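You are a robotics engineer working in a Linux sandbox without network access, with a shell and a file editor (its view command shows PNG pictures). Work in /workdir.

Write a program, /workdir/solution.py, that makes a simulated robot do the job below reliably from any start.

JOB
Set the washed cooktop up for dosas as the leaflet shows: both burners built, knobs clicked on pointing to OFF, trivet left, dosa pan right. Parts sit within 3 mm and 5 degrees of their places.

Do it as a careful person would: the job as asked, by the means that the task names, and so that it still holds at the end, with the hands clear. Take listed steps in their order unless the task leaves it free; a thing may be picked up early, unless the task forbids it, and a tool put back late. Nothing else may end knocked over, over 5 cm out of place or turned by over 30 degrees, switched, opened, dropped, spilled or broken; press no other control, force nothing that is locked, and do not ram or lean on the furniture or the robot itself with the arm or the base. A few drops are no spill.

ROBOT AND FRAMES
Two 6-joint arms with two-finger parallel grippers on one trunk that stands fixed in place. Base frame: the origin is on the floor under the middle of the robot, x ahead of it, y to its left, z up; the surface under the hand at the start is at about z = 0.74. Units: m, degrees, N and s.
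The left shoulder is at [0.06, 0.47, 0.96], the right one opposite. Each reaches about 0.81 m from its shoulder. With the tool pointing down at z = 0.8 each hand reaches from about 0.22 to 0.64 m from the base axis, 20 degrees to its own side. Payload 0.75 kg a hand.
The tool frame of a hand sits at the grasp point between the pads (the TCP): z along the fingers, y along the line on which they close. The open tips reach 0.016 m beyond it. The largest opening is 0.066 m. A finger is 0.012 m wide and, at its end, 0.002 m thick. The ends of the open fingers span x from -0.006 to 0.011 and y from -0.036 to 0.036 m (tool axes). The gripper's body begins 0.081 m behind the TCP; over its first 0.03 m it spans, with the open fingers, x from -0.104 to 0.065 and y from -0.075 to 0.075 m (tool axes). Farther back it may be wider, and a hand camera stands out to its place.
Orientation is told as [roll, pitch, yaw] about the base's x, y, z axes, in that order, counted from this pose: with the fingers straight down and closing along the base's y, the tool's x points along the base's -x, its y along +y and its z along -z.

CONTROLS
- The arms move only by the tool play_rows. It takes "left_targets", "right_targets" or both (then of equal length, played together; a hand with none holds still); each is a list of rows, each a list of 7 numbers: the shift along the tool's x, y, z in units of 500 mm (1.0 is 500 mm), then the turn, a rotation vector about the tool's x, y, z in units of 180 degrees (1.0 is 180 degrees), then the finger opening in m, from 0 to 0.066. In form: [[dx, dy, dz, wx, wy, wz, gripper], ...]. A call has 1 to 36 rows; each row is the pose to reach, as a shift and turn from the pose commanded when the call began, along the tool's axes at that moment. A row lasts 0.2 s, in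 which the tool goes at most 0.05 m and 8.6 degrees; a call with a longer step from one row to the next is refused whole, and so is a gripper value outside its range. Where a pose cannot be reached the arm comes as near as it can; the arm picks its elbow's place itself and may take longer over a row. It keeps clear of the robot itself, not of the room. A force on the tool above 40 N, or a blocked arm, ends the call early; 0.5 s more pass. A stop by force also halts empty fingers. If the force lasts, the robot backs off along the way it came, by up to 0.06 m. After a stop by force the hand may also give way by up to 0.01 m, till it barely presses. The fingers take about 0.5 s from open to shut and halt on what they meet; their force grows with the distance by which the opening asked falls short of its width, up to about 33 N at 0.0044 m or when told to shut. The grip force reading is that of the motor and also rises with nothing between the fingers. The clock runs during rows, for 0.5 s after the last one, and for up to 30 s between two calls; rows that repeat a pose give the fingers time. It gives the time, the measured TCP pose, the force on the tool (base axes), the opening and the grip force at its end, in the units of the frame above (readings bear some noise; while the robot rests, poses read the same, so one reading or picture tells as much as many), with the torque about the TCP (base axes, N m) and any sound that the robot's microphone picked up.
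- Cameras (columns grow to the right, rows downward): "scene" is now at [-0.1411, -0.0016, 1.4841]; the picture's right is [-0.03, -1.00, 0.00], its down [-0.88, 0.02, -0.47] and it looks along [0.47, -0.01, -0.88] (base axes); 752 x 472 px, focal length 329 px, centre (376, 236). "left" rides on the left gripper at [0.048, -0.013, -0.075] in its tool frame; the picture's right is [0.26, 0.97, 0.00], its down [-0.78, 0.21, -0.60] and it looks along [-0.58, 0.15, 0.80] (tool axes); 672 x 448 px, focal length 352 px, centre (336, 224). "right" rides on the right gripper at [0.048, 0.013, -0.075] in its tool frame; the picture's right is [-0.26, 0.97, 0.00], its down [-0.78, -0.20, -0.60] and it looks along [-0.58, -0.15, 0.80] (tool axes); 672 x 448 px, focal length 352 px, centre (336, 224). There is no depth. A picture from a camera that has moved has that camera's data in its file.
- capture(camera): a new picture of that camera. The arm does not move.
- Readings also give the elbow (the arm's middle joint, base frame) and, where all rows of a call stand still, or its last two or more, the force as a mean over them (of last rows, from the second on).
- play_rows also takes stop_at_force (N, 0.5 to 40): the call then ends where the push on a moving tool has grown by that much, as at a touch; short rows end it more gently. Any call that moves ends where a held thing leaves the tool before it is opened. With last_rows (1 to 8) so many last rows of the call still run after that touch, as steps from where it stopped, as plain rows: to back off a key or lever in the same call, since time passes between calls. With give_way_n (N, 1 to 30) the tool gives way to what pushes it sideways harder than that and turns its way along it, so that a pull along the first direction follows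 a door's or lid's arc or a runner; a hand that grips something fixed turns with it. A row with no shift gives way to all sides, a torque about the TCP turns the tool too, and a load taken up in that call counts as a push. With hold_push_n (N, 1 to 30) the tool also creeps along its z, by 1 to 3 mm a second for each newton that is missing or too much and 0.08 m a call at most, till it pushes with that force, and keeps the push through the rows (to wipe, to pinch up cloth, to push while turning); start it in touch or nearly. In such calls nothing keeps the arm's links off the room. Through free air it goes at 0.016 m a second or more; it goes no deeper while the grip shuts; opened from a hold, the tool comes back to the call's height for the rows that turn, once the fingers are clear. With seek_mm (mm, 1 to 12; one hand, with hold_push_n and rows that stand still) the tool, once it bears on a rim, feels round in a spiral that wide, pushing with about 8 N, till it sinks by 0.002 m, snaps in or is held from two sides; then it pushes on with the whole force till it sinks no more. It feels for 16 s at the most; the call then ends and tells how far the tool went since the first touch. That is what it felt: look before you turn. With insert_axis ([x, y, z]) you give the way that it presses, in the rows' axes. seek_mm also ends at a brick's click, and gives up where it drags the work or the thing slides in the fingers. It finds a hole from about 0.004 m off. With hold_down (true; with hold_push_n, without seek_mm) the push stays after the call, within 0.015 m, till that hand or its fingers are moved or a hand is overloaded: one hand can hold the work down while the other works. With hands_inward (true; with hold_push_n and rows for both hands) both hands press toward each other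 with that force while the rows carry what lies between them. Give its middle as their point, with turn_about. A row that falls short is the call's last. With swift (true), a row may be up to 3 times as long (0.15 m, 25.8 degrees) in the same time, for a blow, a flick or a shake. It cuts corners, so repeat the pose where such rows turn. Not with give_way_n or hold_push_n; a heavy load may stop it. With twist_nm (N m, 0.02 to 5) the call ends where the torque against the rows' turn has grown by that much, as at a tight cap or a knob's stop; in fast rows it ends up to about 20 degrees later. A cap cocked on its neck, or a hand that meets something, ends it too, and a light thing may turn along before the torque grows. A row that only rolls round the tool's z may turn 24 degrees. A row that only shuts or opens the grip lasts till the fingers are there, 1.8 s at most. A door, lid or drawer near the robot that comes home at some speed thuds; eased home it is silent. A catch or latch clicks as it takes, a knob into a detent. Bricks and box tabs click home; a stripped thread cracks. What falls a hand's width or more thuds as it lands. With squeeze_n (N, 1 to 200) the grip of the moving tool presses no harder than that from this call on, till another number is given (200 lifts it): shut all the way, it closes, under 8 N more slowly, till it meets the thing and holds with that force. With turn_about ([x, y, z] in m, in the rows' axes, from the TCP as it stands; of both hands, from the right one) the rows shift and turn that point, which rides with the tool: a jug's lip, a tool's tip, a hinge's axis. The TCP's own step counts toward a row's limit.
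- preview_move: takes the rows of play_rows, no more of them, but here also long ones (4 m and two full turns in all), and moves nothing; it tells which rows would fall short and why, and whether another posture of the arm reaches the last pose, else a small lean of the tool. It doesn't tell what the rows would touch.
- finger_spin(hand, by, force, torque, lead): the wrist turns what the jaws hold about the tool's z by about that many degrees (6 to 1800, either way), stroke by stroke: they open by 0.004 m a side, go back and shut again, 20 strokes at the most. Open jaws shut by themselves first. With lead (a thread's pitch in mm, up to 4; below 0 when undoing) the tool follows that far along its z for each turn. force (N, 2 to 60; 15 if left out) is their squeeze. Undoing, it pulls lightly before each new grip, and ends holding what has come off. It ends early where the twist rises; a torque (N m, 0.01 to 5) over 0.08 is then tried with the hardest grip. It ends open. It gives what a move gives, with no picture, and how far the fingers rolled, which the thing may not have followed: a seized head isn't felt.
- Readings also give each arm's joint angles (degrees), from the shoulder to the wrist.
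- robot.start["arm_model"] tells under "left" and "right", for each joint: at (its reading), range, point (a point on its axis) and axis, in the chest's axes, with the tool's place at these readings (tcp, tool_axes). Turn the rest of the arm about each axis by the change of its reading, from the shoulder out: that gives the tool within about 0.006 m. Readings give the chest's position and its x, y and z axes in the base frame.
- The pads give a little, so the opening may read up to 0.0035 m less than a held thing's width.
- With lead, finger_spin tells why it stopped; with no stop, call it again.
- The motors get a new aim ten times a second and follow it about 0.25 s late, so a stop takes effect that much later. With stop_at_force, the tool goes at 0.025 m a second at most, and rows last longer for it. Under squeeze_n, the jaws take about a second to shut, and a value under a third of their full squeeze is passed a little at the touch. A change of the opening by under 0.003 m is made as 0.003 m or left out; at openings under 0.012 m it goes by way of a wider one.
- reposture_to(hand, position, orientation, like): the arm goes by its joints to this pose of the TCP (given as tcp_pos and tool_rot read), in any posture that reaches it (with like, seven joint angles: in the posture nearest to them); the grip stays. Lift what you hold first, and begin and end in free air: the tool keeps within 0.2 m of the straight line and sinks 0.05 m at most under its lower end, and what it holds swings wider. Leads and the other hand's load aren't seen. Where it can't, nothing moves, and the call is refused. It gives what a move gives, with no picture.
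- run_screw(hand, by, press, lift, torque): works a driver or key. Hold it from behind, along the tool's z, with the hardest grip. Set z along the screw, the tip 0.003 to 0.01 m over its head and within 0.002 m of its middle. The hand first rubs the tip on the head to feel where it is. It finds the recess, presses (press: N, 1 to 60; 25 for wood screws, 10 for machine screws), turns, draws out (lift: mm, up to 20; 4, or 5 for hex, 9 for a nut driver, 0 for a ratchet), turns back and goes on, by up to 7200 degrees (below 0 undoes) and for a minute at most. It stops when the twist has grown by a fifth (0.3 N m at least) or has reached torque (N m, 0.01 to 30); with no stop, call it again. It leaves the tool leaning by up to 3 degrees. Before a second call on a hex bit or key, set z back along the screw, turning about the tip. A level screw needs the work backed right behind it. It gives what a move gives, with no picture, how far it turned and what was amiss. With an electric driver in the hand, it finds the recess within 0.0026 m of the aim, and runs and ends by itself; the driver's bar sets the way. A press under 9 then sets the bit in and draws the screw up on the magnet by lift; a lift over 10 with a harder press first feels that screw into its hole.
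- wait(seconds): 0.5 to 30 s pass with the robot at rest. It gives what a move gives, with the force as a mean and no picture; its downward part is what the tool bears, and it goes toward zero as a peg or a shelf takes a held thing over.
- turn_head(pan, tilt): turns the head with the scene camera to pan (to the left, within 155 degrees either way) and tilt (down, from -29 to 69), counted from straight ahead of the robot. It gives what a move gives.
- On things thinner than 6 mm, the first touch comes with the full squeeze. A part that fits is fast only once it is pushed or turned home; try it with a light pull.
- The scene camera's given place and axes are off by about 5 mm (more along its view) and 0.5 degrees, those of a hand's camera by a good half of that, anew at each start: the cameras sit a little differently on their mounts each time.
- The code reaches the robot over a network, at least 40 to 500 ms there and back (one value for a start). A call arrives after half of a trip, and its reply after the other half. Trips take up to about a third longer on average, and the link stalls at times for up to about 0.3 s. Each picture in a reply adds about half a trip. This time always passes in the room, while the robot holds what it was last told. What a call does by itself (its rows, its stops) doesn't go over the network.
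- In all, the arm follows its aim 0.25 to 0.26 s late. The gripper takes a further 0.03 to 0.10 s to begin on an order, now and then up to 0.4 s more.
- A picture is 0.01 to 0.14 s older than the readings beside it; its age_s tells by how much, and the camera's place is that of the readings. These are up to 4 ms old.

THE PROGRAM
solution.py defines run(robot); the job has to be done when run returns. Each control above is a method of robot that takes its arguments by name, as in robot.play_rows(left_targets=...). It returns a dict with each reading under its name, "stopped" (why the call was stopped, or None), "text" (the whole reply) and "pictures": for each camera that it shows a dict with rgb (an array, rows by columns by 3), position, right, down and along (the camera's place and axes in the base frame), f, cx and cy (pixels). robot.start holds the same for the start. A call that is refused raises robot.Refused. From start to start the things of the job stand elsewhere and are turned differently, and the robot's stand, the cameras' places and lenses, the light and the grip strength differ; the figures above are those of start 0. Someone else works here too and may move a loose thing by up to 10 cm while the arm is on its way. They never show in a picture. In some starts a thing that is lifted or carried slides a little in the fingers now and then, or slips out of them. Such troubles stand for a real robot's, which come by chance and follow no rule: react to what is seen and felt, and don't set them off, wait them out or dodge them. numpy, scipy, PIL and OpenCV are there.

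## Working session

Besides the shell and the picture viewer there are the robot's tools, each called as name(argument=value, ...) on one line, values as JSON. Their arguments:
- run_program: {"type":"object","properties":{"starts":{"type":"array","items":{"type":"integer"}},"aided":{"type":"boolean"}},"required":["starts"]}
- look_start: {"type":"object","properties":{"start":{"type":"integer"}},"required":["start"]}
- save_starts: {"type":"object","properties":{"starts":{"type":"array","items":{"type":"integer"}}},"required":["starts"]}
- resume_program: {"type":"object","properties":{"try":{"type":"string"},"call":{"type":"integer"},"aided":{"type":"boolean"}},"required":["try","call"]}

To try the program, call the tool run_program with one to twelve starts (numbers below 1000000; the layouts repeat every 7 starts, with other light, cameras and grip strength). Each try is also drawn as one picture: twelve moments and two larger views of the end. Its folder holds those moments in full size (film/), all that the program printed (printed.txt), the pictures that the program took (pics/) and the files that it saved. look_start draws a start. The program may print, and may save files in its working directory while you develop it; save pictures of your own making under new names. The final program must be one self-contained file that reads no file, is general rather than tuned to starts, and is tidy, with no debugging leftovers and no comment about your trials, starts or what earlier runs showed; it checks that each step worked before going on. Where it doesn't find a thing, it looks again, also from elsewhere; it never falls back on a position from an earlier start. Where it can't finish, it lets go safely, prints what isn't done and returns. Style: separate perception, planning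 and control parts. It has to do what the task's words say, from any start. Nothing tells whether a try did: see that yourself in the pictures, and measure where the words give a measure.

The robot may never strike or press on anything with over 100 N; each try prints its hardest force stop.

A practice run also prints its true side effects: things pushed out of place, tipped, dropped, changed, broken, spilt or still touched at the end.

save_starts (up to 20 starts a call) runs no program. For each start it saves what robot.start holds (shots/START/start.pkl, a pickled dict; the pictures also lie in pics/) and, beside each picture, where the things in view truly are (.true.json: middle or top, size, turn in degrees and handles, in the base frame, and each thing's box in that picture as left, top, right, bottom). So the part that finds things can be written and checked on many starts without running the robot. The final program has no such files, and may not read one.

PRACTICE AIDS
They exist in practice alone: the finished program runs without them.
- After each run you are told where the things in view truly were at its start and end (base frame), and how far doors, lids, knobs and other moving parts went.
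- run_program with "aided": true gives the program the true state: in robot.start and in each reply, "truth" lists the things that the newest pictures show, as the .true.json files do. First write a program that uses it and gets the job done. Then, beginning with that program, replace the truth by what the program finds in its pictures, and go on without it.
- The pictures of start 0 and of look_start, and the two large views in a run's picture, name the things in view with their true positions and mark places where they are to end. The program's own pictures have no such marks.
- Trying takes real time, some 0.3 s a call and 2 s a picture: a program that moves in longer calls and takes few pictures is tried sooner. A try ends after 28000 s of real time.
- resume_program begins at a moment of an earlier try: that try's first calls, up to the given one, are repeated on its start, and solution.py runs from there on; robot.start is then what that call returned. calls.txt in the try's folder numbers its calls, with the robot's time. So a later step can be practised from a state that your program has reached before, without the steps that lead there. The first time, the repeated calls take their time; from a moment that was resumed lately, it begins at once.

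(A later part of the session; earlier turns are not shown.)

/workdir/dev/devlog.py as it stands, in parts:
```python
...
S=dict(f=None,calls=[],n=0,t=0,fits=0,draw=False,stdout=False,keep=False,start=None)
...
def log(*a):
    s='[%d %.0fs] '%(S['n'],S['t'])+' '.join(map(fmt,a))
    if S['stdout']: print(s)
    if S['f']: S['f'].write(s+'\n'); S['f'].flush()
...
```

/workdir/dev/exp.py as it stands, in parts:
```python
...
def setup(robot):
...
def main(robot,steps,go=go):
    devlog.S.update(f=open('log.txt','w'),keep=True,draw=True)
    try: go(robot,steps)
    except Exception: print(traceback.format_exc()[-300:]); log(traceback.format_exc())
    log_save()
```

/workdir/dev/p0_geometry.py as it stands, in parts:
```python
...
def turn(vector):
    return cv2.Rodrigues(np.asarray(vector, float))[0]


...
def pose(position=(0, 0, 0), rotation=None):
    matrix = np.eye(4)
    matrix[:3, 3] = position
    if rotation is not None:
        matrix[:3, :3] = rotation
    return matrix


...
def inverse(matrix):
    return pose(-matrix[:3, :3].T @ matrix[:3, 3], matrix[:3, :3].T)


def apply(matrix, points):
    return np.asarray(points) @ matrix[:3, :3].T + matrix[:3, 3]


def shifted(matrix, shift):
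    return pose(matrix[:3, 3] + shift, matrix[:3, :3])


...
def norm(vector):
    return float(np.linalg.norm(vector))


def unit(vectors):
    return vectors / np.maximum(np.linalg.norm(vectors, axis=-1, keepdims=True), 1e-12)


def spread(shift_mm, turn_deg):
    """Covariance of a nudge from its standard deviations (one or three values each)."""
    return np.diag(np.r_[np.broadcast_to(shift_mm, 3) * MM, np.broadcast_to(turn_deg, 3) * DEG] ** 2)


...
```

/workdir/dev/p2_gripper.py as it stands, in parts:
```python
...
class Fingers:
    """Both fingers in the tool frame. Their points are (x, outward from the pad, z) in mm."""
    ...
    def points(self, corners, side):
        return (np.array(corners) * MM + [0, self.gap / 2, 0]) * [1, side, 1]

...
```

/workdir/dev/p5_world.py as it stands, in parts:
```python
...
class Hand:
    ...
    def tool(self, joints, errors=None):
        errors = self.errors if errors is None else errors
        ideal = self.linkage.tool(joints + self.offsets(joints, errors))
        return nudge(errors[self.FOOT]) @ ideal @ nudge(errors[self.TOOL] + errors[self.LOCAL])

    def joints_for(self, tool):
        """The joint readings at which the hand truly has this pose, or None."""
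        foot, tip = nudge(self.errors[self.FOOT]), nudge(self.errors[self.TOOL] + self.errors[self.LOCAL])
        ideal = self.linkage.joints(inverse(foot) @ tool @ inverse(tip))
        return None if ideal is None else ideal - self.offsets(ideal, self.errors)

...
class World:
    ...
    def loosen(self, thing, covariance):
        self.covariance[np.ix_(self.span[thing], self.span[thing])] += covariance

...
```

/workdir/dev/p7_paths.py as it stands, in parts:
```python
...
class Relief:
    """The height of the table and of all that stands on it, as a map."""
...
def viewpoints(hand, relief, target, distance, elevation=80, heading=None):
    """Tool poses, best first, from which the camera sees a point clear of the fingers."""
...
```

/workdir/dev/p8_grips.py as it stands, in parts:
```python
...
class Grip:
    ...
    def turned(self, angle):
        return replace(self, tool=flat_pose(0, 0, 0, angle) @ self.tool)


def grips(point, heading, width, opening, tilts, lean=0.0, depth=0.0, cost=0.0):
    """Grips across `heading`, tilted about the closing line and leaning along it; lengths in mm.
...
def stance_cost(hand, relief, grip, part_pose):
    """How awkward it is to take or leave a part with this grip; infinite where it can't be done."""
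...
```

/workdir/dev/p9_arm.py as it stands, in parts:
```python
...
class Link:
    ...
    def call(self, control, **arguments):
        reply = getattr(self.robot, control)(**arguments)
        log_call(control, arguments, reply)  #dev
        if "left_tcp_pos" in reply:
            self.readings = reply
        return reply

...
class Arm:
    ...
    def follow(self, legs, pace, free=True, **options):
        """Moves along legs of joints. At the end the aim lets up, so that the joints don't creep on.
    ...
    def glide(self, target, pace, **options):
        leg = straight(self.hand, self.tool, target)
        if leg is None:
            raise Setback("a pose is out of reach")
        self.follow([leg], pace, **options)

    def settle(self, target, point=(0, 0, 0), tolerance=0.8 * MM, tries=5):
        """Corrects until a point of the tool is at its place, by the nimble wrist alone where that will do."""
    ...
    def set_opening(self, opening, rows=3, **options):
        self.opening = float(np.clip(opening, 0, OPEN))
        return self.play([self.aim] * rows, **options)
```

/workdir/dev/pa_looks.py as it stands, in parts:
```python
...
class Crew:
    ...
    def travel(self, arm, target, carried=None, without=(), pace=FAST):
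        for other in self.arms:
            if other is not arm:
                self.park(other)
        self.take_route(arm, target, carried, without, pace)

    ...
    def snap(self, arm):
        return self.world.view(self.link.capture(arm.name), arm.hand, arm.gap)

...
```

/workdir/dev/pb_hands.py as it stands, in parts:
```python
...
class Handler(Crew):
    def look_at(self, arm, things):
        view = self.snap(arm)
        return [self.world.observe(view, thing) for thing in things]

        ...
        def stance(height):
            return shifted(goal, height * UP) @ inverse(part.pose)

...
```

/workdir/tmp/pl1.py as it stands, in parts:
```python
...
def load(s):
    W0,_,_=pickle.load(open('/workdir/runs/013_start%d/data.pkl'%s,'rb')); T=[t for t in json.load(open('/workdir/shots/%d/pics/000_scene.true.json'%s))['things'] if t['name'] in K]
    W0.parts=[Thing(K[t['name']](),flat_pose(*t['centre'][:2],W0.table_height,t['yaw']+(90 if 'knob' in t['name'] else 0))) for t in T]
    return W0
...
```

View /workdir/tmp/a.png

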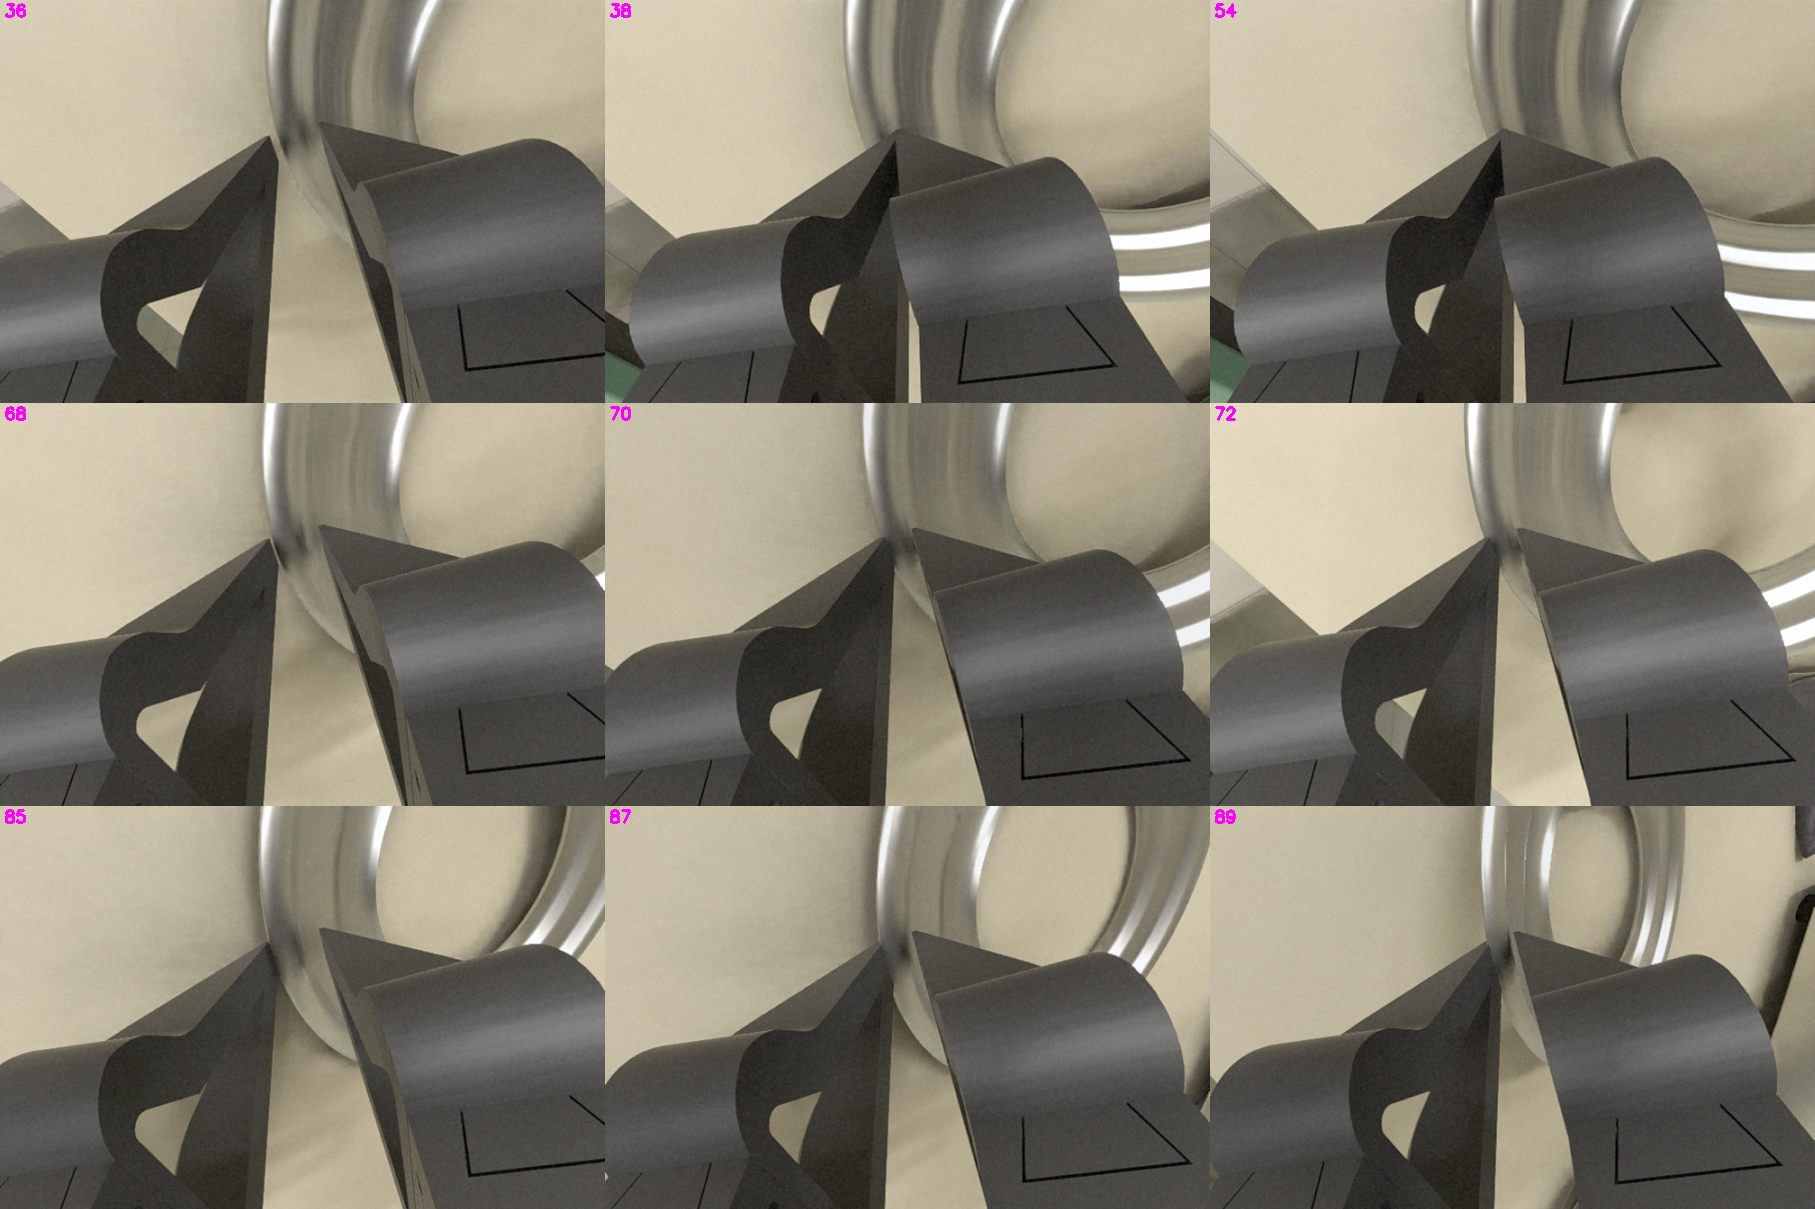

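```bash
cd /workdir; cat > solution.py <<'EOF'
import sys,os; sys.path.insert(0,'/workdir/dev')
from exp import *
def tr(c,part):
    t=min((t for t in devlog.S['truth'] if 'tray' in t['name']),key=lambda t:norm(t['centre']-part.pose[:3,3])); return 'z%d t%d'%(round(t['centre'][2]*1000-747),t['tilt'])
def probe(robot,_):
    c=setup(robot); W=c.world; arm=c.arms[1]; part=min((p for p in W.parts if type(p.shape) is Tray),key=lambda p:p.pose[1,3]); s=int(os.getcwd().split('start')[-1])
    def look():
        c.travel(arm,viewpoints(arm.hand,Relief(W),part.pose[:3,3],.27)[0]); W.loosen(part,spread((10,10,.1),.01)); c.look_at(arm,[part]); c.look_at(arm,[part])
    def choose(g):
        R=Relief(W,[part]); return min((g.turned(a) for a in range(0,360,15)),key=lambda g:stance_cost(arm.hand,R,g,part.pose)+.002*norm(arm.hand.joints_for(g.stance(part.pose))-arm.joints))
    def tips(gap): return [np.array([norm(t[:2]),t[2]])/MM for t in [apply(inverse(part.pose)@arm.tool,Fingers(gap).points(Fingers.TIP,s)).mean(0) for s in (1,-1)]]
    if s==0:
        look()
        for r,z in [(35,-3),(50,-1),(55,-1),(60,-1),(65,1),(69,3),(73,4),(76,4),(79,5),(82,7),(85,7),(88,6),(91,5),(100,-3)]:
            g=choose(grips((r,0,z),90,8,0,[0])[0]); arm.opening=0; c.travel(arm,g.stance(part.pose,.025)); c.look_at(arm,[part]); arm.settle(g.stance(part.pose,.025),FINGERTIP)
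            arm.glide(g.stance(part.pose),CREEP,free=False); c.snap(arm); log('PROBE',r,z,tips(0)[0],tr(c,part)); arm.glide(g.stance(part.pose,.025),CREEP)
        return
    for lean,z,sq in [(l,z,q) for l in {1:(8,14),2:(20,26),3:(14,20)}[s] for z in (8,6,4,2,0) for q in ((10,) if s==3 else (200,))]:
        look(); g=choose(grips((84.5,0,z),90,8,16,[0],lean=lean)[0])
        arm.opening=g.opening; c.travel(arm,g.stance(part.pose,NEAR)); c.look_at(arm,[part]); arm.settle(g.stance(part.pose,NEAR),FINGERTIP,tolerance=1*MM)
        arm.glide(g.stance(part.pose),SLOW,free=False); t0=tips(.016)
        c.snap(arm); a=tr(c,part); arm.set_opening(0,rows=6,squeeze_n=sq); c.snap(arm); b=tr(c,part); gp=arm.gap/MM; t1=tips(arm.gap)
        T0=arm.tool
        try:
            arm.glide(shifted(T0,.05*UP),SLOW); arm.glide(shifted(T0,(.02,0,.07)),FAST); arm.glide(shifted(T0,.05*UP),FAST); c.snap(arm); d=tr(c,part)+' gap %.1f'%(arm.gap/MM)
            arm.glide(T0,SLOW,free=False)
        except Setback as e: d='lost'
        log('PROBE',lean,z,t0,a,'| closed',gp,t1[0],b,'| lifted',d)
        arm.set_opening(.02,rows=4); arm.glide(arm.tool@pose((0,0,-.04)),CARRY)
def run(robot):
    main(robot,None,probe)
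EOF
```

```text
(no output)
```

run_program(starts=[0,1,2,3], aided=true)

```text
start 0: the program ran to its end; ended at 235 s after 114 calls; force stops 0; side effects: none; picture: runs/020_start0/film.png
truly, at the start (base frame, m): burner cup middle [0.351, 0.064, 0.777], turned -77.0 degrees; washed drip tray middle [0.29, 0.222, 0.747], turned -92.0 degrees; brass burner crown middle [0.352, -0.121, 0.748], turned -120.0 degrees; washed pan support middle [0.586, 0.337, 0.755], turned -59.0 degrees; burner cup middle [0.34, -0.023, 0.776], turned -108.0 degrees; washed drip tray middle [0.32, -0.55, 0.747], turned -99.0 degrees; brass burner crown middle [0.257, -0.075, 0.748], turned -92.0 degrees; washed pan support middle [0.412, 0.473, 0.755], turned -39.0 degrees; washed trivet middle [0.291, -0.299, 0.745], turned -61.0 degrees; washed dosa pan middle [0.672, -0.513, 0.753], turned 2.0 degrees; cooktop knob middle [0.249, 0.061, 0.756], turned -30.0 degrees; cooktop knob middle [0.232, -0.158, 0.756], turned -165.0 degrees
truly, at the end (base frame, m): burner cup middle [0.351, 0.064, 0.777], turned -77.0 degrees; washed drip tray middle [0.29, 0.222, 0.747], turned -92.0 degrees; brass burner crown middle [0.352, -0.121, 0.748], turned -120.0 degrees; washed pan support middle [0.586, 0.337, 0.755], turned -59.0 degrees; burner cup middle [0.34, -0.023, 0.776], turned -108.0 degrees; washed drip tray middle [0.315, -0.56, 0.747], turned -89.0 degrees; brass burner crown middle [0.257, -0.075, 0.748], turned -92.0 degrees; washed pan support middle [0.412, 0.473, 0.755], turned -39.0 degrees; washed trivet middle [0.291, -0.299, 0.745], turned -61.0 degrees; washed dosa pan middle [0.672, -0.513, 0.753], turned 2.0 degrees; cooktop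 knob middle [0.249, 0.061, 0.756], turned -30.0 degrees; cooktop knob middle [0.232, -0.158, 0.756], turned -165.0 degrees

start 1: the program ran to its end; ended at 353 s after 199 calls; force stops 0; side effects: none; picture: runs/020_start1/film.png
truly, at the start (base frame, m): burner cup middle [0.344, 0.085, 0.776], turned -83.0 degrees; washed drip tray middle [0.289, 0.223, 0.747], turned -90.0 degrees; brass burner crown middle [0.353, -0.101, 0.748], turned -107.0 degrees; washed pan support middle [0.608, 0.325, 0.755], turned -50.0 degrees; burner cup middle [0.347, -0.003, 0.776], turned -85.0 degrees; washed drip tray middle [0.308, -0.495, 0.747], turned -98.0 degrees; brass burner crown middle [0.241, -0.068, 0.748], turned -107.0 degrees; washed pan support middle [0.329, 0.466, 0.755], turned -42.0 degrees; washed trivet middle [0.339, -0.311, 0.745], turned -91.0 degrees; washed dosa pan middle [0.62, -0.458, 0.753], turned -3.0 degrees; cooktop knob middle [0.235, 0.076, 0.756], turned -50.0 degrees; cooktop knob middle [0.351, -0.191, 0.756], turned -138.0 degrees
truly, at the end (base frame, m): burner cup middle [0.344, 0.085, 0.776], turned -83.0 degrees; washed drip tray middle [0.289, 0.223, 0.747], turned -90.0 degrees; brass burner crown middle [0.353, -0.101, 0.748], turned -107.0 degrees; washed pan support middle [0.608, 0.325, 0.755], turned -50.0 degrees; burner cup middle [0.347, -0.003, 0.776], turned -85.0 degrees; washed drip tray middle [0.326, -0.461, 0.747], turned -94.0 degrees; brass burner crown middle [0.241, -0.068, 0.748], turned -107.0 degrees; washed pan support middle [0.329, 0.466, 0.755], turned -42.0 degrees; washed trivet middle [0.339, -0.311, 0.745], turned -91.0 degrees; washed dosa pan middle [0.62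, -0.458, 0.753], turned -3.0 degrees; cooktop knob middle [0.235, 0.076, 0.756], turned -50.0 degrees; cooktop knob middle [0.351, -0.191, 0.756], turned -138.0 degrees

start 2: the program ran to its end; ended at 333 s after 193 calls; force stops 0; side effects: none; picture: runs/020_start2/film.png
truly, at the start (base frame, m): burner cup middle [0.385, 0.119, 0.776], turned -100.0 degrees; washed drip tray middle [0.328, 0.26, 0.747], turned -88.0 degrees; brass burner crown middle [0.384, -0.092, 0.748], turned -91.0 degrees; washed pan support middle [0.646, 0.378, 0.755], turned -80.0 degrees; burner cup middle [0.39, 0.034, 0.776], turned -87.0 degrees; washed drip tray middle [0.327, -0.429, 0.747], turned -85.0 degrees; brass burner crown middle [0.261, -0.017, 0.748], turned -84.0 degrees; washed pan support middle [0.396, 0.511, 0.755], turned -36.0 degrees; washed trivet middle [0.314, -0.242, 0.745], turned -110.0 degrees; washed dosa pan middle [0.645, -0.43, 0.753], turned -12.0 degrees; cooktop knob middle [0.3, 0.107, 0.756], turned -21.0 degrees; cooktop knob middle [0.289, -0.121, 0.756], turned -160.0 degrees
truly, at the end (base frame, m): burner cup middle [0.385, 0.119, 0.776], turned -100.0 degrees; washed drip tray middle [0.328, 0.26, 0.747], turned -88.0 degrees; brass burner crown middle [0.384, -0.092, 0.748], turned -91.0 degrees; washed pan support middle [0.646, 0.378, 0.755], turned -80.0 degrees; burner cup middle [0.39, 0.034, 0.776], turned -87.0 degrees; washed drip tray middle [0.256, -0.34, 0.749], turned -92.0 degrees; brass burner crown middle [0.261, -0.017, 0.748], turned -84.0 degrees; washed pan support middle [0.396, 0.511, 0.755], turned -36.0 degrees; washed trivet middle [0.317, -0.233, 0.745], turned -105.0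 degrees; washed dosa pan middle [0.645, -0.43, 0.753], turned -12.0 degrees; cooktop knob middle [0.3, 0.107, 0.756], turned -21.0 degrees; cooktop knob middle [0.289, -0.121, 0.756], turned -160.0 degrees

start 3: the program ran to its end; ended at 395 s after 184 calls; force stops 0; side effects: none; picture: runs/020_start3/film.png
truly, at the start (base frame, m): burner cup middle [0.321, 0.06, 0.776], turned -89.0 degrees; washed drip tray middle [0.28, 0.222, 0.747], turned -91.0 degrees; brass burner crown middle [0.354, -0.118, 0.748], turned -124.0 degrees; washed pan support middle [0.704, 0.391, 0.755], turned -58.0 degrees; burner cup middle [0.351, -0.016, 0.777], turned -91.0 degrees; washed drip tray middle [0.287, -0.525, 0.747], turned -97.0 degrees; brass burner crown middle [0.229, -0.074, 0.748], turned -80.0 degrees; washed pan support middle [0.37, 0.474, 0.755], turned -35.0 degrees; washed trivet middle [0.28, -0.293, 0.745], turned -90.0 degrees; washed dosa pan middle [0.615, -0.484, 0.753], turned -17.0 degrees; cooktop knob middle [0.237, 0.041, 0.756], turned -27.0 degrees; cooktop knob middle [0.232, -0.176, 0.756], turned -172.0 degrees
truly, at the end (base frame, m): burner cup middle [0.321, 0.06, 0.776], turned -89.0 degrees; washed drip tray middle [0.28, 0.222, 0.747], turned -91.0 degrees; brass burner crown middle [0.354, -0.118, 0.748], turned -124.0 degrees; washed pan support middle [0.704, 0.391, 0.755], turned -58.0 degrees; burner cup middle [0.351, -0.016, 0.777], turned -91.0 degrees; washed drip tray middle [0.307, -0.478, 0.747], turned -88.0 degrees; brass burner crown middle [0.229, -0.074, 0.748], turned -80.0 degrees; washed pan support middle [0.37, 0.474, 0.755], turned -35.0 degrees; washed trivet middle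 [0.28, -0.293, 0.745], turned -90.0 degrees; washed dosa pan middle [0.615, -0.484, 0.753], turned -17.0 degrees; cooktop knob middle [0.237, 0.041, 0.756], turned -27.0 degrees; cooktop knob middle [0.232, -0.176, 0.756], turned -172.0 degrees
```

```bash
cd /workdir/runs; for s in 0 1 2 3; do grep -h "PROBE\|rror\|Setback" 020_start$s/log.txt | cut -d' ' -f4- | sed 's/array//g; s/[][(),]//g; s/  */ /g' | cut -c1-120; echo; done
```

```text
35 -3 35.06 -1.57 z0 t0
50 -1 50.07 1.32 z0 t0
55 -1 56.47 2.6 z0 t0
60 -1 60.07 3.04 z1 t1
65 1 67.89 3.71 z19 t18
69 3 69.9 5.21 z12 t11
73 4 73.54 5.67 z13 t12
76 4 77.63 5.62 z14 t13
79 5 79.73 5.32 z15 t15
82 7 82.15 8.06 z3 t2
85 7 86.34 8.02 z7 t6
88 6 88.9 6.89 z11 t10
91 5 92.49 5.26 z16 t16
100 -3 103.68 1.13 z30 t28

8 8 78.27 9.86 93.62 7.73 z7 t7 | closed 8.4 82.13 9.38 z9 t9 | lifted lost
8 6 78.36 10.46 93.71 8.37 z7 t7 | closed 8.4 82.65 9.52 z10 t9 | lifted z61 t9 gap 8.4
8 4 78.16 6.28 93.51 4.18 z17 t17 | closed 0 86.48 7.14 z20 t20 | lifted z0 t0 gap 0.0
8 2 79.38 6.26 94.74 4.15 z24 t23 | closed 0 86.42 6.49 z25 t24 | lifted z0 t0 gap 0.0
8 0 78.6 5.11 93.95 2.97 z25 t24 | closed 0 85.38 6.74 z25 t24 | lifted z0 t0 gap 0.0
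14 8 76.91 10.62 91.96 6.92 z7 t6 | closed 8.3 80.82 9.67 z9 t9 | lifted z59 t9 gap 8.3
14 6 77.77 9.32 92.81 5.57 z11 t11 | closed 8.4 81.55 8.23 z14 t14 | lifted z65 t14 gap 8.4
14 4 76.94 7.56 91.98 3.78 z16 t16 | closed 8.4 80.79 6.5 z19 t19 | lifted z66 t16 gap 8.4
14 2 79.8 6.81 94.85 3.1 z25 t24 | closed 0 85.25 7.18 z25 t24 | lifted z0 t0 gap 0.0
14 0 80.14 5.99 95.19 2.32 z25 t24 | closed 0 87.17 4.3 z21 t21 | lifted z0 t0 gap 0.0

20 8 77.61 11.58 92.17 6.25 z2 t2 | closed 8.5 81.64 11.51 z4 t3 | lifted lost
20 6 78.94 11.92 93.54 6.71 z9 t8 | closed 0 86.74 9.64 z0 t0 | lifted z0 t0 gap 0.0
20 4 78.3 7.93 92.88 2.68 z14 t13 | closed 8.5 81.6 7.17 z18 t18 | lifted z69 t18 gap 8.1
20 2 78.68 7.67 93.25 2.39 z20 t20 | closed 0 85.55 5.38 z22 t22 | lifted z0 t0 gap 0.0
20 0 80.31 6.6 94.91 1.4 z19 t19 | closed 0 87.71 4. z23 t23 | lifted z0 t0 gap 0.0
26 8 77.65 11.98 91.58 5.17 z0 t0 | closed 8.1 80.55 11.64 z0 t0 | lifted z21 t21 gap 7.0
26 6 80.25 10.33 94.2 3.55 z11 t11 | closed 0 86.5 7. z2 t1 | lifted z2 t1 gap 0.0
26 4 79.62 8.77 93.57 2.02 z15 t14 | closed 0 86.64 5.33 z19 t19 | lifted z2 t2 gap 0.0
26 2 80.25 6.93 94.18 0.15 z16 t15 | closed 0 87.06 3.18 z20 t20 | lifted z2 t2 gap 0.0
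26 0 81.56 6.17 95.55 -0.51 z14 t14 | closed 0 89.18 2.17 z20 t20 | lifted z2 t2 gap 0.0

14 8 76.14 10.5 91.16 6.69 z7 t7 | closed 8.5 82.3 10.38 z7 t6 | lifted z55 t6 gap 8.5
14 6 77.31 7.95 92.34 4.2 z15 t15 | closed 8.8 81.05 7.6 z16 t16 | lifted lost
14 4 78.28 7.98 93.34 4.3 z13 t13 | closed 8.8 81.29 7.44 z15 t15 | lifted lost
14 2 77.48 6.04 92.54 2.36 z20 t20 | closed 8.5 82.18 5.64 z20 t20 | lifted lost
14 0 77.42 5.36 92.47 1.64 z20 t20 | closed 11.8 78.47 5.24 z20 t20 | lifted z0 t0 gap 0.0
20 8 75.21 11.46 89.74 6.06 z0 t0 | closed 10.5 78.25 10.73 z2 t1 | lifted lost
20 6 77.26 10.18 91.83 4.89 z6 t5 | closed 10.5 79.32 9.58 z7 t7 | lifted z0 t0 gap 0.0
20 4 78.41 7.25 92.96 1.91 z17 t16 | closed 8.8 81.6 5.84 z20 t20 | lifted lost
20 2 78.81 7.22 93.39 1.95 z20 t20 | closed 0 86.76 4.87 z23 t23 | lifted z0 t0 gap 0.0
20 0 78.97 6.95 93.55 1.68 z20 t20 | closed 0 86.77 4.33 z25 t24 | lifted z0 t0 gap 0.0
```

```bash
cd /workdir; cat > solution.py <<'EOF'
import sys,os; sys.path.insert(0,'/workdir/dev')
from exp import *
def tr(c,part):
    t=min((t for t in devlog.S['truth'] if 'tray' in t['name']),key=lambda t:norm(t['centre']-part.pose[:3,3])); return 'z%d t%d'%(round(t['centre'][2]*1000-747),t['tilt'])
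def probe(robot,_):
    c=setup(robot); W=c.world; arm=c.arms[1]; part=min((p for p in W.parts if type(p.shape) is Tray),key=lambda p:p.pose[1,3]); home=part.pose.copy()
    def look():
        c.travel(arm,viewpoints(arm.hand,Relief(W),part.pose[:3,3],.27)[0]); W.loosen(part,spread((10,10,.1),.01)); c.look_at(arm,[part]); c.look_at(arm,[part])
    def choose(g):
        R=Relief(W,[part]); return min((g.turned(a) for a in range(0,360,15)),key=lambda g:stance_cost(arm.hand,R,g,part.pose)+.002*norm(arm.hand.joints_for(g.stance(part.pose))-arm.joints))
    def tips(gap): return [np.array([norm(t[:2]),t[2]]).round(4)/MM for t in [apply(inverse(part.pose)@arm.tool,Fingers(gap).points(Fingers.TIP,s)).mean(0) for s in (1,-1)]]
    for lean,sq in [(l,q) for l in (0,-6,-10,-14) for q in (200,15,7,3.5)]:
        look(); g=choose(grips((68,0,21.5*np.sin(-lean*DEG)),90,43,54,[0],lean=lean)[0])
        arm.opening=g.opening; c.travel(arm,g.stance(part.pose,NEAR)); c.look_at(arm,[part]); arm.settle(g.stance(part.pose,NEAR),FINGERTIP,tolerance=1*MM)
        arm.glide(shifted(g.stance(part.pose),-.002*UP),SLOW,free=False); arm.set_opening(.046,squeeze_n=sq); arm.glide(shifted(arm.tool,-.003*UP),CREEP,free=False); t0=tips(.046)
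        arm.set_opening(0,rows=6); c.snap(arm); b=tr(c,part); gp=arm.gap/MM
        T0=arm.tool; d=''
        try:
            arm.glide(shifted(T0,.05*UP),SLOW); c.snap(arm); d=tr(c,part)+' %.1f'%(arm.gap/MM)
            for k in range(2):
                arm.glide(shifted(T0,(.02,0,.07)),FAST); arm.glide(shifted(T0,.05*UP),FAST); c.snap(arm); d+=' | '+tr(c,part)+' %.1f'%(arm.gap/MM)
            arm.glide(T0,SLOW,free=False)
        except Setback as e: d+=' lost'
        log('PROBE',lean,sq,t0,'| closed',gp,b,'| lifted',d)
        arm.set_opening(.056,rows=4); arm.glide(arm.tool@pose((0,0,-.04)),CARRY)
def run(robot):
    main(robot,None,probe)
EOF
```

```text
(no output)
```

run_program(starts=[0], aided=true)

```text
start 0: the program ran to its end; ended at 480 s after 260 calls; force stops 0; side effects: none; picture: runs/021_start0/film.png
truly, at the start (base frame, m): burner cup middle [0.351, 0.064, 0.777], turned -77.0 degrees; washed drip tray middle [0.29, 0.222, 0.747], turned -92.0 degrees; brass burner crown middle [0.352, -0.121, 0.748], turned -120.0 degrees; washed pan support middle [0.586, 0.337, 0.755], turned -59.0 degrees; burner cup middle [0.34, -0.023, 0.776], turned -108.0 degrees; washed drip tray middle [0.32, -0.55, 0.747], turned -99.0 degrees; brass burner crown middle [0.257, -0.075, 0.748], turned -92.0 degrees; washed pan support middle [0.412, 0.473, 0.755], turned -39.0 degrees; washed trivet middle [0.291, -0.299, 0.745], turned -61.0 degrees; washed dosa pan middle [0.672, -0.513, 0.753], turned 2.0 degrees; cooktop knob middle [0.249, 0.061, 0.756], turned -30.0 degrees; cooktop knob middle [0.232, -0.158, 0.756], turned -165.0 degrees
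truly, at the end (base frame, m): burner cup middle [0.351, 0.064, 0.777], turned -77.0 degrees; washed drip tray middle [0.29, 0.222, 0.747], turned -92.0 degrees; brass burner crown middle [0.352, -0.121, 0.748], turned -120.0 degrees; washed pan support middle [0.586, 0.337, 0.755], turned -59.0 degrees; burner cup middle [0.34, -0.023, 0.776], turned -108.0 degrees; washed drip tray middle [0.371, -0.533, 0.747], turned -127.0 degrees; brass burner crown middle [0.257, -0.075, 0.748], turned -92.0 degrees; washed pan support middle [0.412, 0.473, 0.755], turned -39.0 degrees; washed trivet middle [0.291, -0.299, 0.745], turned -61.0 degrees; washed dosa pan middle [0.672, -0.513, 0.753], turned 2.0 degrees; cooktop knob middle [0.249, 0.061, 0.756], turned -30.0 degrees; cooktop knob middle [0.232, -0.158, 0.756], turned -165.0 degrees
```

```bash
cd /workdir/runs; grep -h "PROBE\|rror\|Setback" 021_start0/log.txt | cut -d' ' -f1,4- | sed 's/array//g; s/[][(),]//g; s/  */ /g' | cut -c1-140
```

```text
49 0 200 44.7 0.2 90.2 0.2 | closed 41.3 z0 t0 | lifted z26 t24 23.8 | z24 t23 22.2 | z20 t20 16.8 lost
62 0 15 44.9 0.2 90.4 0.3 | closed 39.8 z0 t0 | lifted lost
75 0 7 45.4 -0.3 90.9 -0.2 | closed 40.2 z0 t0 | lifted lost
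89 0 3.5 43.8 0.2 89.3 0.1 | closed 40.6 z0 t0 | lifted lost
103 -6 200 45.2 0.5 90.4 5.5 | closed 42.1 z0 t0 | lifted lost
117 -6 15 46.8 0.3 92. 5.5 | closed 42.5 z0 t0 | lifted lost
130 -6 7 42. 0.4 87.3 5. | closed 43.3 z0 t0 | lifted lost
144 -6 3.5 42.1 0.4 87.4 5.3 | closed 43.3 z0 t0 | lifted lost
157 -10 200 44.6 0.5 89.3 8.6 | closed 42.1 z0 t0 | lifted lost
171 -10 15 45. 0.7 89.8 8.8 | closed 42.1 z0 t0 | lifted lost
185 -10 7 42.7 0.9 87.5 8.9 | closed 43.3 z0 t0 | lifted lost
201 -10 3.5 44. 0.5 88.8 8.4 | closed 43.7 z0 t0 | lifted lost
215 -14 200 47.2 1.3 91.1 12.8 | closed 42.1 z0 t0 | lifted lost
229 -14 15 47. 1.1 91. 12.4 | closed 42.5 z0 t0 | lifted lost
243 -14 7 47.5 1. 91.4 12.6 | closed 43.3 z0 t0 | lifted lost
258 -14 3.5 48.5 0.9 92.5 12.5 | closed 43.7 z0 t0 | lifted lost
```

```bash
cd /workdir; python3 - <<'EOF'
s=open('solution.py').read()
a=s.index("    for lean,sq in"); b=s.index("def run")
s=s[:a]+'''    def rock(T,g,ang,press):
        P=part.pose@g.tool; c0=part.pose[:3,3]; tip=min((apply(T,Fingers(.043).points(Fingers.TIP,s)).mean(0) for s in (1,-1)),key=lambda p:norm((p-c0)[:2]))
        ax=np.cross(unit((tip-c0)*[1,1,0]),UP)
        return np.array([arm.hand.joints_for(pose(tip-press*min(1,3*s)*UP)@pose(rotation=turn(ax*ang*DEG*s))@pose(-tip)@T) for s in np.linspace(0,1,8)])
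    for lean,tilt,sq,ang,sq2 in [(-6,0,7,16,200),(-6,0,14,16,200),(0,0,7,20,200),(-8,0,4,14,15),(-6,20,7,16,200),(-6,20,14,16,200),(-3,20,7,20,200),(-8,20,7,12,15),(-6,0,200,16,200),(-6,12,7,22,200)]:
        look(); g=choose(grips((68,0,21.5*np.sin(-lean*DEG)),90,43,54,[tilt],lean=lean)[0])
        arm.opening=g.opening; c.travel(arm,g.stance(part.pose,NEAR)); c.look_at(arm,[part]); arm.settle(g.stance(part.pose,NEAR),FINGERTIP,tolerance=1*MM)
        arm.glide(shifted(g.stance(part.pose),-.003*UP),SLOW,free=False); t0=tips(.046)
        arm.set_opening(0,rows=6,squeeze_n=sq); gp=arm.gap/MM; T1=arm.tool; d=''; b=''
        try:
            arm.follow([rock(T1,g,ang,.002)],CREEP*1.5,free=False); c.snap(arm); b='%s %.1f %s'%(tr(c,part),arm.gap/MM,tips(arm.gap))
            arm.set_opening(0,rows=4,squeeze_n=sq2); T0=arm.tool
            arm.glide(shifted(T0,.05*UP),SLOW); c.snap(arm); d=tr(c,part)+' %.1f'%(arm.gap/MM)
            for k in range(3):
                arm.glide(shifted(T0,(.02,0,.07)),FAST); arm.glide(shifted(T0,.05*UP),FAST); c.link.call('wait',seconds=4); c.snap(arm); d+=' | '+tr(c,part)+' %.1f'%(arm.gap/MM)
            arm.glide(T0,SLOW,free=False)
        except Setback as e: d+=' lost'
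        log('PROBE',lean,tilt,sq,ang,t0[0],'| closed',gp,'| rocked',b,'| lifted',d)
        arm.set_opening(.056,rows=4); arm.glide(arm.tool@pose((0,0,-.04)),CARRY)
'''+s[b:]
open('solution.py','w').write(s)
EOF
```

```text
(no output)
```

run_program(starts=[0], aided=true)

```text
start 0: the program ran to its end; ended at 338 s after 142 calls; force stops 0; side effects: hob tray right is still touched; picture: runs/022_start0/film.png
truly, at the start (base frame, m): burner cup middle [0.351, 0.064, 0.777], turned -77.0 degrees; washed drip tray middle [0.29, 0.222, 0.747], turned -92.0 degrees; brass burner crown middle [0.352, -0.121, 0.748], turned -120.0 degrees; washed pan support middle [0.586, 0.337, 0.755], turned -59.0 degrees; burner cup middle [0.34, -0.023, 0.776], turned -108.0 degrees; washed drip tray middle [0.32, -0.55, 0.747], turned -99.0 degrees; brass burner crown middle [0.257, -0.075, 0.748], turned -92.0 degrees; washed pan support middle [0.412, 0.473, 0.755], turned -39.0 degrees; washed trivet middle [0.291, -0.299, 0.745], turned -61.0 degrees; washed dosa pan middle [0.672, -0.513, 0.753], turned 2.0 degrees; cooktop knob middle [0.249, 0.061, 0.756], turned -30.0 degrees; cooktop knob middle [0.232, -0.158, 0.756], turned -165.0 degrees
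truly, at the end (base frame, m): burner cup middle [0.351, 0.064, 0.777], turned -77.0 degrees; washed drip tray middle [0.29, 0.222, 0.747], turned -92.0 degrees; brass burner crown middle [0.352, -0.121, 0.748], turned -120.0 degrees; washed pan support middle [0.586, 0.337, 0.755], turned -59.0 degrees; burner cup middle [0.34, -0.023, 0.776], turned -108.0 degrees; washed drip tray middle [0.377, -0.669, 0.767], turned 14.0 degrees; brass burner crown middle [0.257, -0.075, 0.748], turned -92.0 degrees; washed pan support middle [0.412, 0.473, 0.755], turned -39.0 degrees; washed trivet middle [0.291, -0.299, 0.745], turned -61.0 degrees; washed dosa pan middle [0.672, -0.513, 0.753], turned 2.0 degrees; cooktop knob middle [0.249, 0.061, 0.756], turned -30.0 degrees; cooktop knob middle [0.232, -0.158, 0.756], turned -165.0 degrees
, in probe
    arm.set_opening(.056,rows=4); arm.glide(arm.tool@pose((0,0,-.04)),CARRY)
                                  ~~~~~~~~~^^^^^^^^^^^^^^^^^^^^^^^^^^^^^^^^^
  File "/workdir/dev/p9_arm.py", line 122, in glide
    raise Setback("a pose is out of reach")
p9_arm.Setback: a pose is out of reach
```

```bash
cd /workdir/runs; grep -h "PROBE\|rror\|Setback" 022_start0/log.txt | cut -d' ' -f1,4- | sed 's/array//g; s/[][(),]//g; s/  */ /g' | cut -c1-180
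```

```text
38 -6 0 7 16 45.7 1.1 | closed 42.5 | rocked | lifted lost
66 -6 0 14 16 42.9 0.5 | closed 42.1 | rocked z3 t3 43.3 46.6 1.6 86.1 17.7 | lifted z54 t3 42.9 | z54 t3 42.9 | z54 t3 42.9 | z54 t3 42.9
94 0 0 7 20 45.1 0.3 | closed 42.1 | rocked z6 t6 43.3 45.9 1.1 86. 16. | lifted z56 t6 42.9 | z56 t6 42.5 | z57 t6 42.5 | z56 t6 42.5
105 -8 0 4 14 42.2 0.9 | closed 43.3 | rocked | lifted lost
117 -6 20 7 16 44.9 2.1 | closed 41.3 | rocked | lifted lost
128 -6 20 14 16 46.6 2.7 | closed 42.5 | rocked | lifted lost
141 -3 20 7 20 50.5 3.4 | closed 37.4 | rocked z0 t0 0.0 73.3 13.3 72.9 13.1 | lifted lost
 raise Setback"a pose is out of reach"
p9_arm.Setback: is out of reach
```

```bash
cd /workdir; python3 - <<'EOF'
s=open('solution.py').read()
a=s.index("    for lean,tilt,sq"); b=s.index("def run")
s=s[:a]+'''    for lean,tilt,press,sq,ang in TRIALS:
        look(); g=choose(grips((68,0,21.5*np.sin(-lean*DEG)),90,43,52,[tilt],lean=lean)[0])
        arm.opening=g.opening; c.travel(arm,g.stance(part.pose,NEAR)); c.look_at(arm,[part]); arm.settle(g.stance(part.pose,NEAR),FINGERTIP,tolerance=1*MM)
        arm.glide(g.stance(part.pose,.002),SLOW); arm.load=-press; arm.glide(shifted(g.stance(part.pose),-.002*UP),CREEP,free=False); t0=tips(.043)
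        arm.set_opening(0,rows=6,squeeze_n=sq); gp=arm.gap/MM; T1=arm.tool; d=''; b=''; t1=tips(.043)
        try:
            arm.follow([rock(T1,g,ang,.0)],CREEP*1.5,free=False); c.snap(arm); b='%s %.1f %s'%(tr(c,part),arm.gap/MM,tips(arm.gap)[0])
            arm.set_opening(0,rows=4,squeeze_n=200); T0=arm.tool; arm.load=0
            arm.glide(shifted(T0,.05*UP),SLOW); c.snap(arm); d=tr(c,part)+' %.1f'%(arm.gap/MM)
            T0=shifted(T0,(home-part.pose)[:3,3]*[1,1,0]); part.pose=shifted(part.pose,(home-part.pose)[:3,3]*[1,1,0])
            for k in range(2):
                arm.glide(shifted(T0,(.02,0,.07)),FAST); arm.glide(shifted(T0,.05*UP),FAST); c.link.call('wait',seconds=8); c.snap(arm); d+=' | '+tr(c,part)+' %.1f'%(arm.gap/MM)
            arm.glide(T0,SLOW,free=False)
        except Setback as e: d+=' lost'
        log('PROBE',lean,tilt,press,sq,ang,t0[0],t1[0][1],'| closed',gp,'| rocked',b,'| lifted',d); arm.load=0
        arm.set_opening(.056,rows=4); arm.glide(shifted(arm.tool,.04*UP),CARRY)
TRIALS=[(l,t,p,q,a) for t,l,a in ((0,0,10),(20,0,18),(20,0,11),(14,-3,14)) for p,q in ((5,10),(9,16),(9,10),(12,24))]
'''+s[b:]
open('solution.py','w').write(s)
EOF
```

```text
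(no output)
```

run_program(starts=[0], aided=true)

```text
start 0: the program ran to its end; ended at 148 s after 64 calls; force stops 1, the hardest at 44 N; side effects: hob tray right is still touched; hob tray right does not stay where it was left; picture: runs/023_start0/film.png
truly, at the start (base frame, m): burner cup middle [0.351, 0.064, 0.777], turned -77.0 degrees; washed drip tray middle [0.29, 0.222, 0.747], turned -92.0 degrees; brass burner crown middle [0.352, -0.121, 0.748], turned -120.0 degrees; washed pan support middle [0.586, 0.337, 0.755], turned -59.0 degrees; burner cup middle [0.34, -0.023, 0.776], turned -108.0 degrees; washed drip tray middle [0.32, -0.55, 0.747], turned -99.0 degrees; brass burner crown middle [0.257, -0.075, 0.748], turned -92.0 degrees; washed pan support middle [0.412, 0.473, 0.755], turned -39.0 degrees; washed trivet middle [0.291, -0.299, 0.745], turned -61.0 degrees; washed dosa pan middle [0.672, -0.513, 0.753], turned 2.0 degrees; cooktop knob middle [0.249, 0.061, 0.756], turned -30.0 degrees; cooktop knob middle [0.232, -0.158, 0.756], turned -165.0 degrees
truly, at the end (base frame, m): burner cup middle [0.351, 0.064, 0.777], turned -77.0 degrees; washed drip tray middle [0.29, 0.222, 0.747], turned -92.0 degrees; brass burner crown middle [0.352, -0.121, 0.748], turned -120.0 degrees; washed pan support middle [0.586, 0.337, 0.755], turned -59.0 degrees; burner cup middle [0.34, -0.023, 0.776], turned -108.0 degrees; washed drip tray middle [0.274, -0.629, 0.764], turned -105.0 degrees; brass burner crown middle [0.257, -0.075, 0.748], turned -92.0 degrees; washed pan support middle [0.412, 0.473, 0.755], turned -39.0 degrees; washed trivet middle [0.291, -0.299, 0.745], turned -61.0 degrees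; washed dosa pan middle [0.672, -0.513, 0.753], turned 2.0 degrees; cooktop knob middle [0.249, 0.061, 0.756], turned -30.0 degrees; cooktop knob middle [0.232, -0.158, 0.756], turned -165.0 degrees
s)
    ~~~~~~~~~~~^^^^^^^^^^^^^^^^^^^^^^^^
  File "/workdir/dev/p9_arm.py", line 112, in follow
    raise Setback(stopped)
p9_arm.Setback: stopped in row 7 (right hand): the force on the tool passed its limit at 44 N (the readings are from after the stop); the commanded pose is now the measured one
```

```bash
cd /workdir/runs; grep -h "PROBE\|rror\|Setback" 023_start0/log.txt | cut -d' ' -f1,4- | sed 's/array//g; s/[][(),]//g; s/  */ /g' | cut -c1-180
```

```text
54 0 0 5 10 10 47. 0.6 0.5 | closed 42.1 | rocked z3 t3 42.5 43.1 0.8 | lifted z45 t11 39.8 | z32 t29 33.1 | z36 t32 31.2
 raise Setbackstopped
p9_arm.Setback: row 7 right hand: the force on the tool passed its limit at 44 N the readings are from after the stop; the commanded pose is now the measured one
```

```bash
cd /workdir/runs; tail -42 023_start0/log.txt | head -26 | cut -c1-170; cd ..; python3 - <<'EOF'
import pickle,numpy as np
L=pickle.load(open('runs/023_start0/log.pkl','rb'))
for i,(n,k,r) in enumerate(L):
    if i>52: print(i+1,n,r.get('right_tcp_pos'),r.get('right_tool_rot'),r.get('right_contact_force'),r.get('right_finger_gap'),[t['centre'] for t in r['truth'] if 'tray' in t['name']][-1:] if n=='capture' else '')
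EOF
```

```text
[32 73s]   fit right drip tray  OK sup 0.525 len 590 sur 0.836 [ 0.01 -0.06  0.03 -0.19 -0.07  0.  ] sd [0.09 0.06 0.18 0.24 0.23 0.34]
[33 77s]   short [-0.29 -0.08 -0.09  0.03  0.18 -0.19] [-1  1  1 -1 -1 -1] bias [0.03 0.02 0.11 0.   0.02 0.1 ] fr [ 0.05 -0.09 -0.11 -0.07  0.02 -0.07]
[34 77s]   fit right drip tray  OK sup 0.623 len 244 sur 0.936 [ 0.62 -0.15 -0.43  0.14 -0.14  0.04] sd [0.08 0.19 0.14 0.22 0.17 0.34]
[34 77s]   settle [ 0.76  1.87 -0.44  0.15  0.22  0.08]
[35 79s]   short [-0.09 -0.02  0.01  0.08 -0.29 -0.05] [ 0  0  0 -1 -1  1] bias [-0.03  0.01  0.09  0.01  0.05  0.07] fr [ 0.08 -0.1  -0.12 -0.08  0.   -0.05]
[35 79s]   settle [-0.73  0.75 -0.44 -0.24  0.69  0.1 ]
[36 81s]   short [ 0.05 -0.07  0.05  0.31 -0.17 -0.49] [ 0  0  0 -1 -1  1] bias [-0.03  0.01  0.09  0.02 -0.    0.06] fr [ 0.08 -0.1  -0.12 -0.08  0.03 -0.05]
[36 81s]   settle [-0.83 -0.58 -0.63 -0.51  0.74 -0.29]
[37 83s]   short [ 0.    0.05 -0.03 -0.2   0.15  0.06] [ 0  0  0  1 -1 -1] bias [-0.03  0.01  0.09  0.09 -0.04 -0.04] fr [ 0.08 -0.1  -0.12 -0.12  0.05 -0.1 ]
[37 83s]   settle [ 0.67  0.21 -0.52 -0.31  0.3  -0.1 ]
[38 86s]   short [-0.   -0.05 -0.4   0.14  0.53 -0.25] [-1  1  1  1 -1 -1] bias [-0.03  0.01  0.09  0.05 -0.01 -0.03] fr [ 0.08 -0.1  -0.12 -0.14  0.03 -0.11]
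[44 100s]   short [ 0.   -0.   -0.28  0.07  0.08 -0.17] [ 0 -1 -1  1  1 -1] bias [-0.03 -0.    0.02  0.08  0.12 -0.08] fr [ 0.08 -0.11 -0.16 -0.12 -0.02 -0.08]
[46 102s]   short [ 0.   -0.3   0.09 -0.08 -0.19 -0.01] [ 1 -1 -1  1  1 -1] bias [-0.03 -0.   -0.04  0.09  0.13 -0.12] fr [ 0.08 -0.11 -0.13 -0.11 -0.01 -0.07]
[47 104s]   short [ 0.12  0.14  0.13 -0.1  -0.05  0.11] [-1  1  1 -1 -1  1] bias [-0.03 -0.07 -0.02  0.07  0.09 -0.12] fr [ 0.08 -0.08 -0.14 -0.12 -0.03 -0.06]
[50 115s]   short [-0.18  0.67 -0.24 -0.65  0.04  0.8 ] [ 1 -1 -1  1  1 -1] bias [-0.01 -0.04  0.    0.05  0.08 -0.1 ] fr [ 0.06 -0.06 -0.13 -0.11 -0.02 -0.05]
[51 117s]   short [ 0.36  0.12  0.56 -0.41  0.39 -0.69] [-1  1  1 -1 -1  1] bias [-0.04  0.23 -0.05 -0.2   0.09  0.3 ] fr [ 0.05 -0.11 -0.11 -0.16 -0.02 -0.1 ]
[54 129s] PROBE 0 0 5 10 10 [47.   0.6] 0.5 | closed 42.1 | rocked z3 t3 42.5 [43.1  0.8] | lifted z45 t11 39.8 | z32 t29 33.1 | z36 t32 31.2
[56 134s]   short [-0.06 -0.45 -0.09  0.66  0.03 -0.5 ] [ 0 -1 -1  1  1 -1] bias [ 0.03  0.26  0.12 -0.28  0.17  0.01] fr [ 0.01 -0.1  -0.06 -0.12 -0.06 -0.15]
[57 137s]   short [-0.07 -0.1  -0.11  0.06  0.04  0.14] [ 1 -1 -1  1  1 -1] bias [ 0.03  0.17  0.1  -0.02  0.18 -0.09] fr [ 0.01 -0.05 -0.05 -0.07 -0.06 -0.1 ]
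[58 137s]   fit right drip tray  OK sup 0.534 len 560 sur 0.897 [-2.5   5.84 -0.23 -0.13  0.   -0.01] sd [0.09 0.06 0.18 0.22 0.21 0.33]
[59 137s]   fit right drip tray  OK sup 0.537 len 560 sur 0.413 [-0.04  0.03 -0.   -0.08 -0.02  0.  ] sd [0.08 0.06 0.16 0.2  0.19 0.33]
[60 140s]   short [-0.2  -0.31  0.09  0.43 -0.28 -0.34] [-1  1  1 -1 -1 -1] bias [ 0.02  0.15  0.08 -0.01  0.18 -0.06] fr [ 0.   -0.04 -0.04 -0.07 -0.05 -0.12]
[61 140s]   fit right drip tray  BAD sup 0.0668 len 226 sur 0.834 [-0.71  0.2   0.07  0.    0.02 -0.02] sd [0.23 0.59 0.55 0.23 0.21 0.34]
[61 140s]   settle [-1.1   0.62 -1.35  0.03  0.63  0.2 ]
[62 143s]   short [ 0.02  0.    0.04 -0.11 -0.2   0.22] [ 0  0  0  0 -1  1] bias [-0.02  0.09  0.09  0.07  0.13 -0.13] fr [ 0.02 -0.08 -0.03 -0.11 -0.02 -0.08]
[62 143s]   settle [-0.25  0.3  -1.24 -0.01  0.44  0.1 ]
54 play_rows [0.3075, -0.6098, 0.7605] [-10.0, 1.8, -11.1] [1.7, -1.4, 2.2] 0.0378 
55 play_rows [0.3069, -0.6126, 0.7616] [-10.1, 1.9, -11.2] [-1.8, -2.5, 3.6] 0.055 
56 play_rows [0.3054, -0.6124, 0.7991] [-10.2, 2.4, -11.1] [2.7, -0.5, -3.1] 0.0558 
57 play_rows [0.2884, -0.5391, 0.9185] [5.3, 21.6, -2.1] [-0.1, -0.2, -0.6] 0.0558 
58 capture None None None None [[0.318, -0.547, 0.747]]
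59 capture None None None None [[0.318, -0.547, 0.747]]
60 play_rows [0.3133, -0.6104, 0.7945] [0.2, 3.4, -10.1] [1.0, -0.7, -0.9] 0.0519 
61 capture None None None None [[0.27, -0.631, 0.747]]
62 play_rows [0.3141, -0.6107, 0.7946] [0.2, 3.2, -10.2] [1.2, 0.0, -0.9] 0.0519 
63 play_rows [0.3136, -0.6101, 0.7622] [0.5, 2.8, -10.4] [-3.3, 3.0, 15.9] 0.0523 
64 play_rows [0.3147, -0.6106, 0.7623] [0.4, 2.3, -10.2] [0.7, -0.8, 4.2] 0.0515 
```

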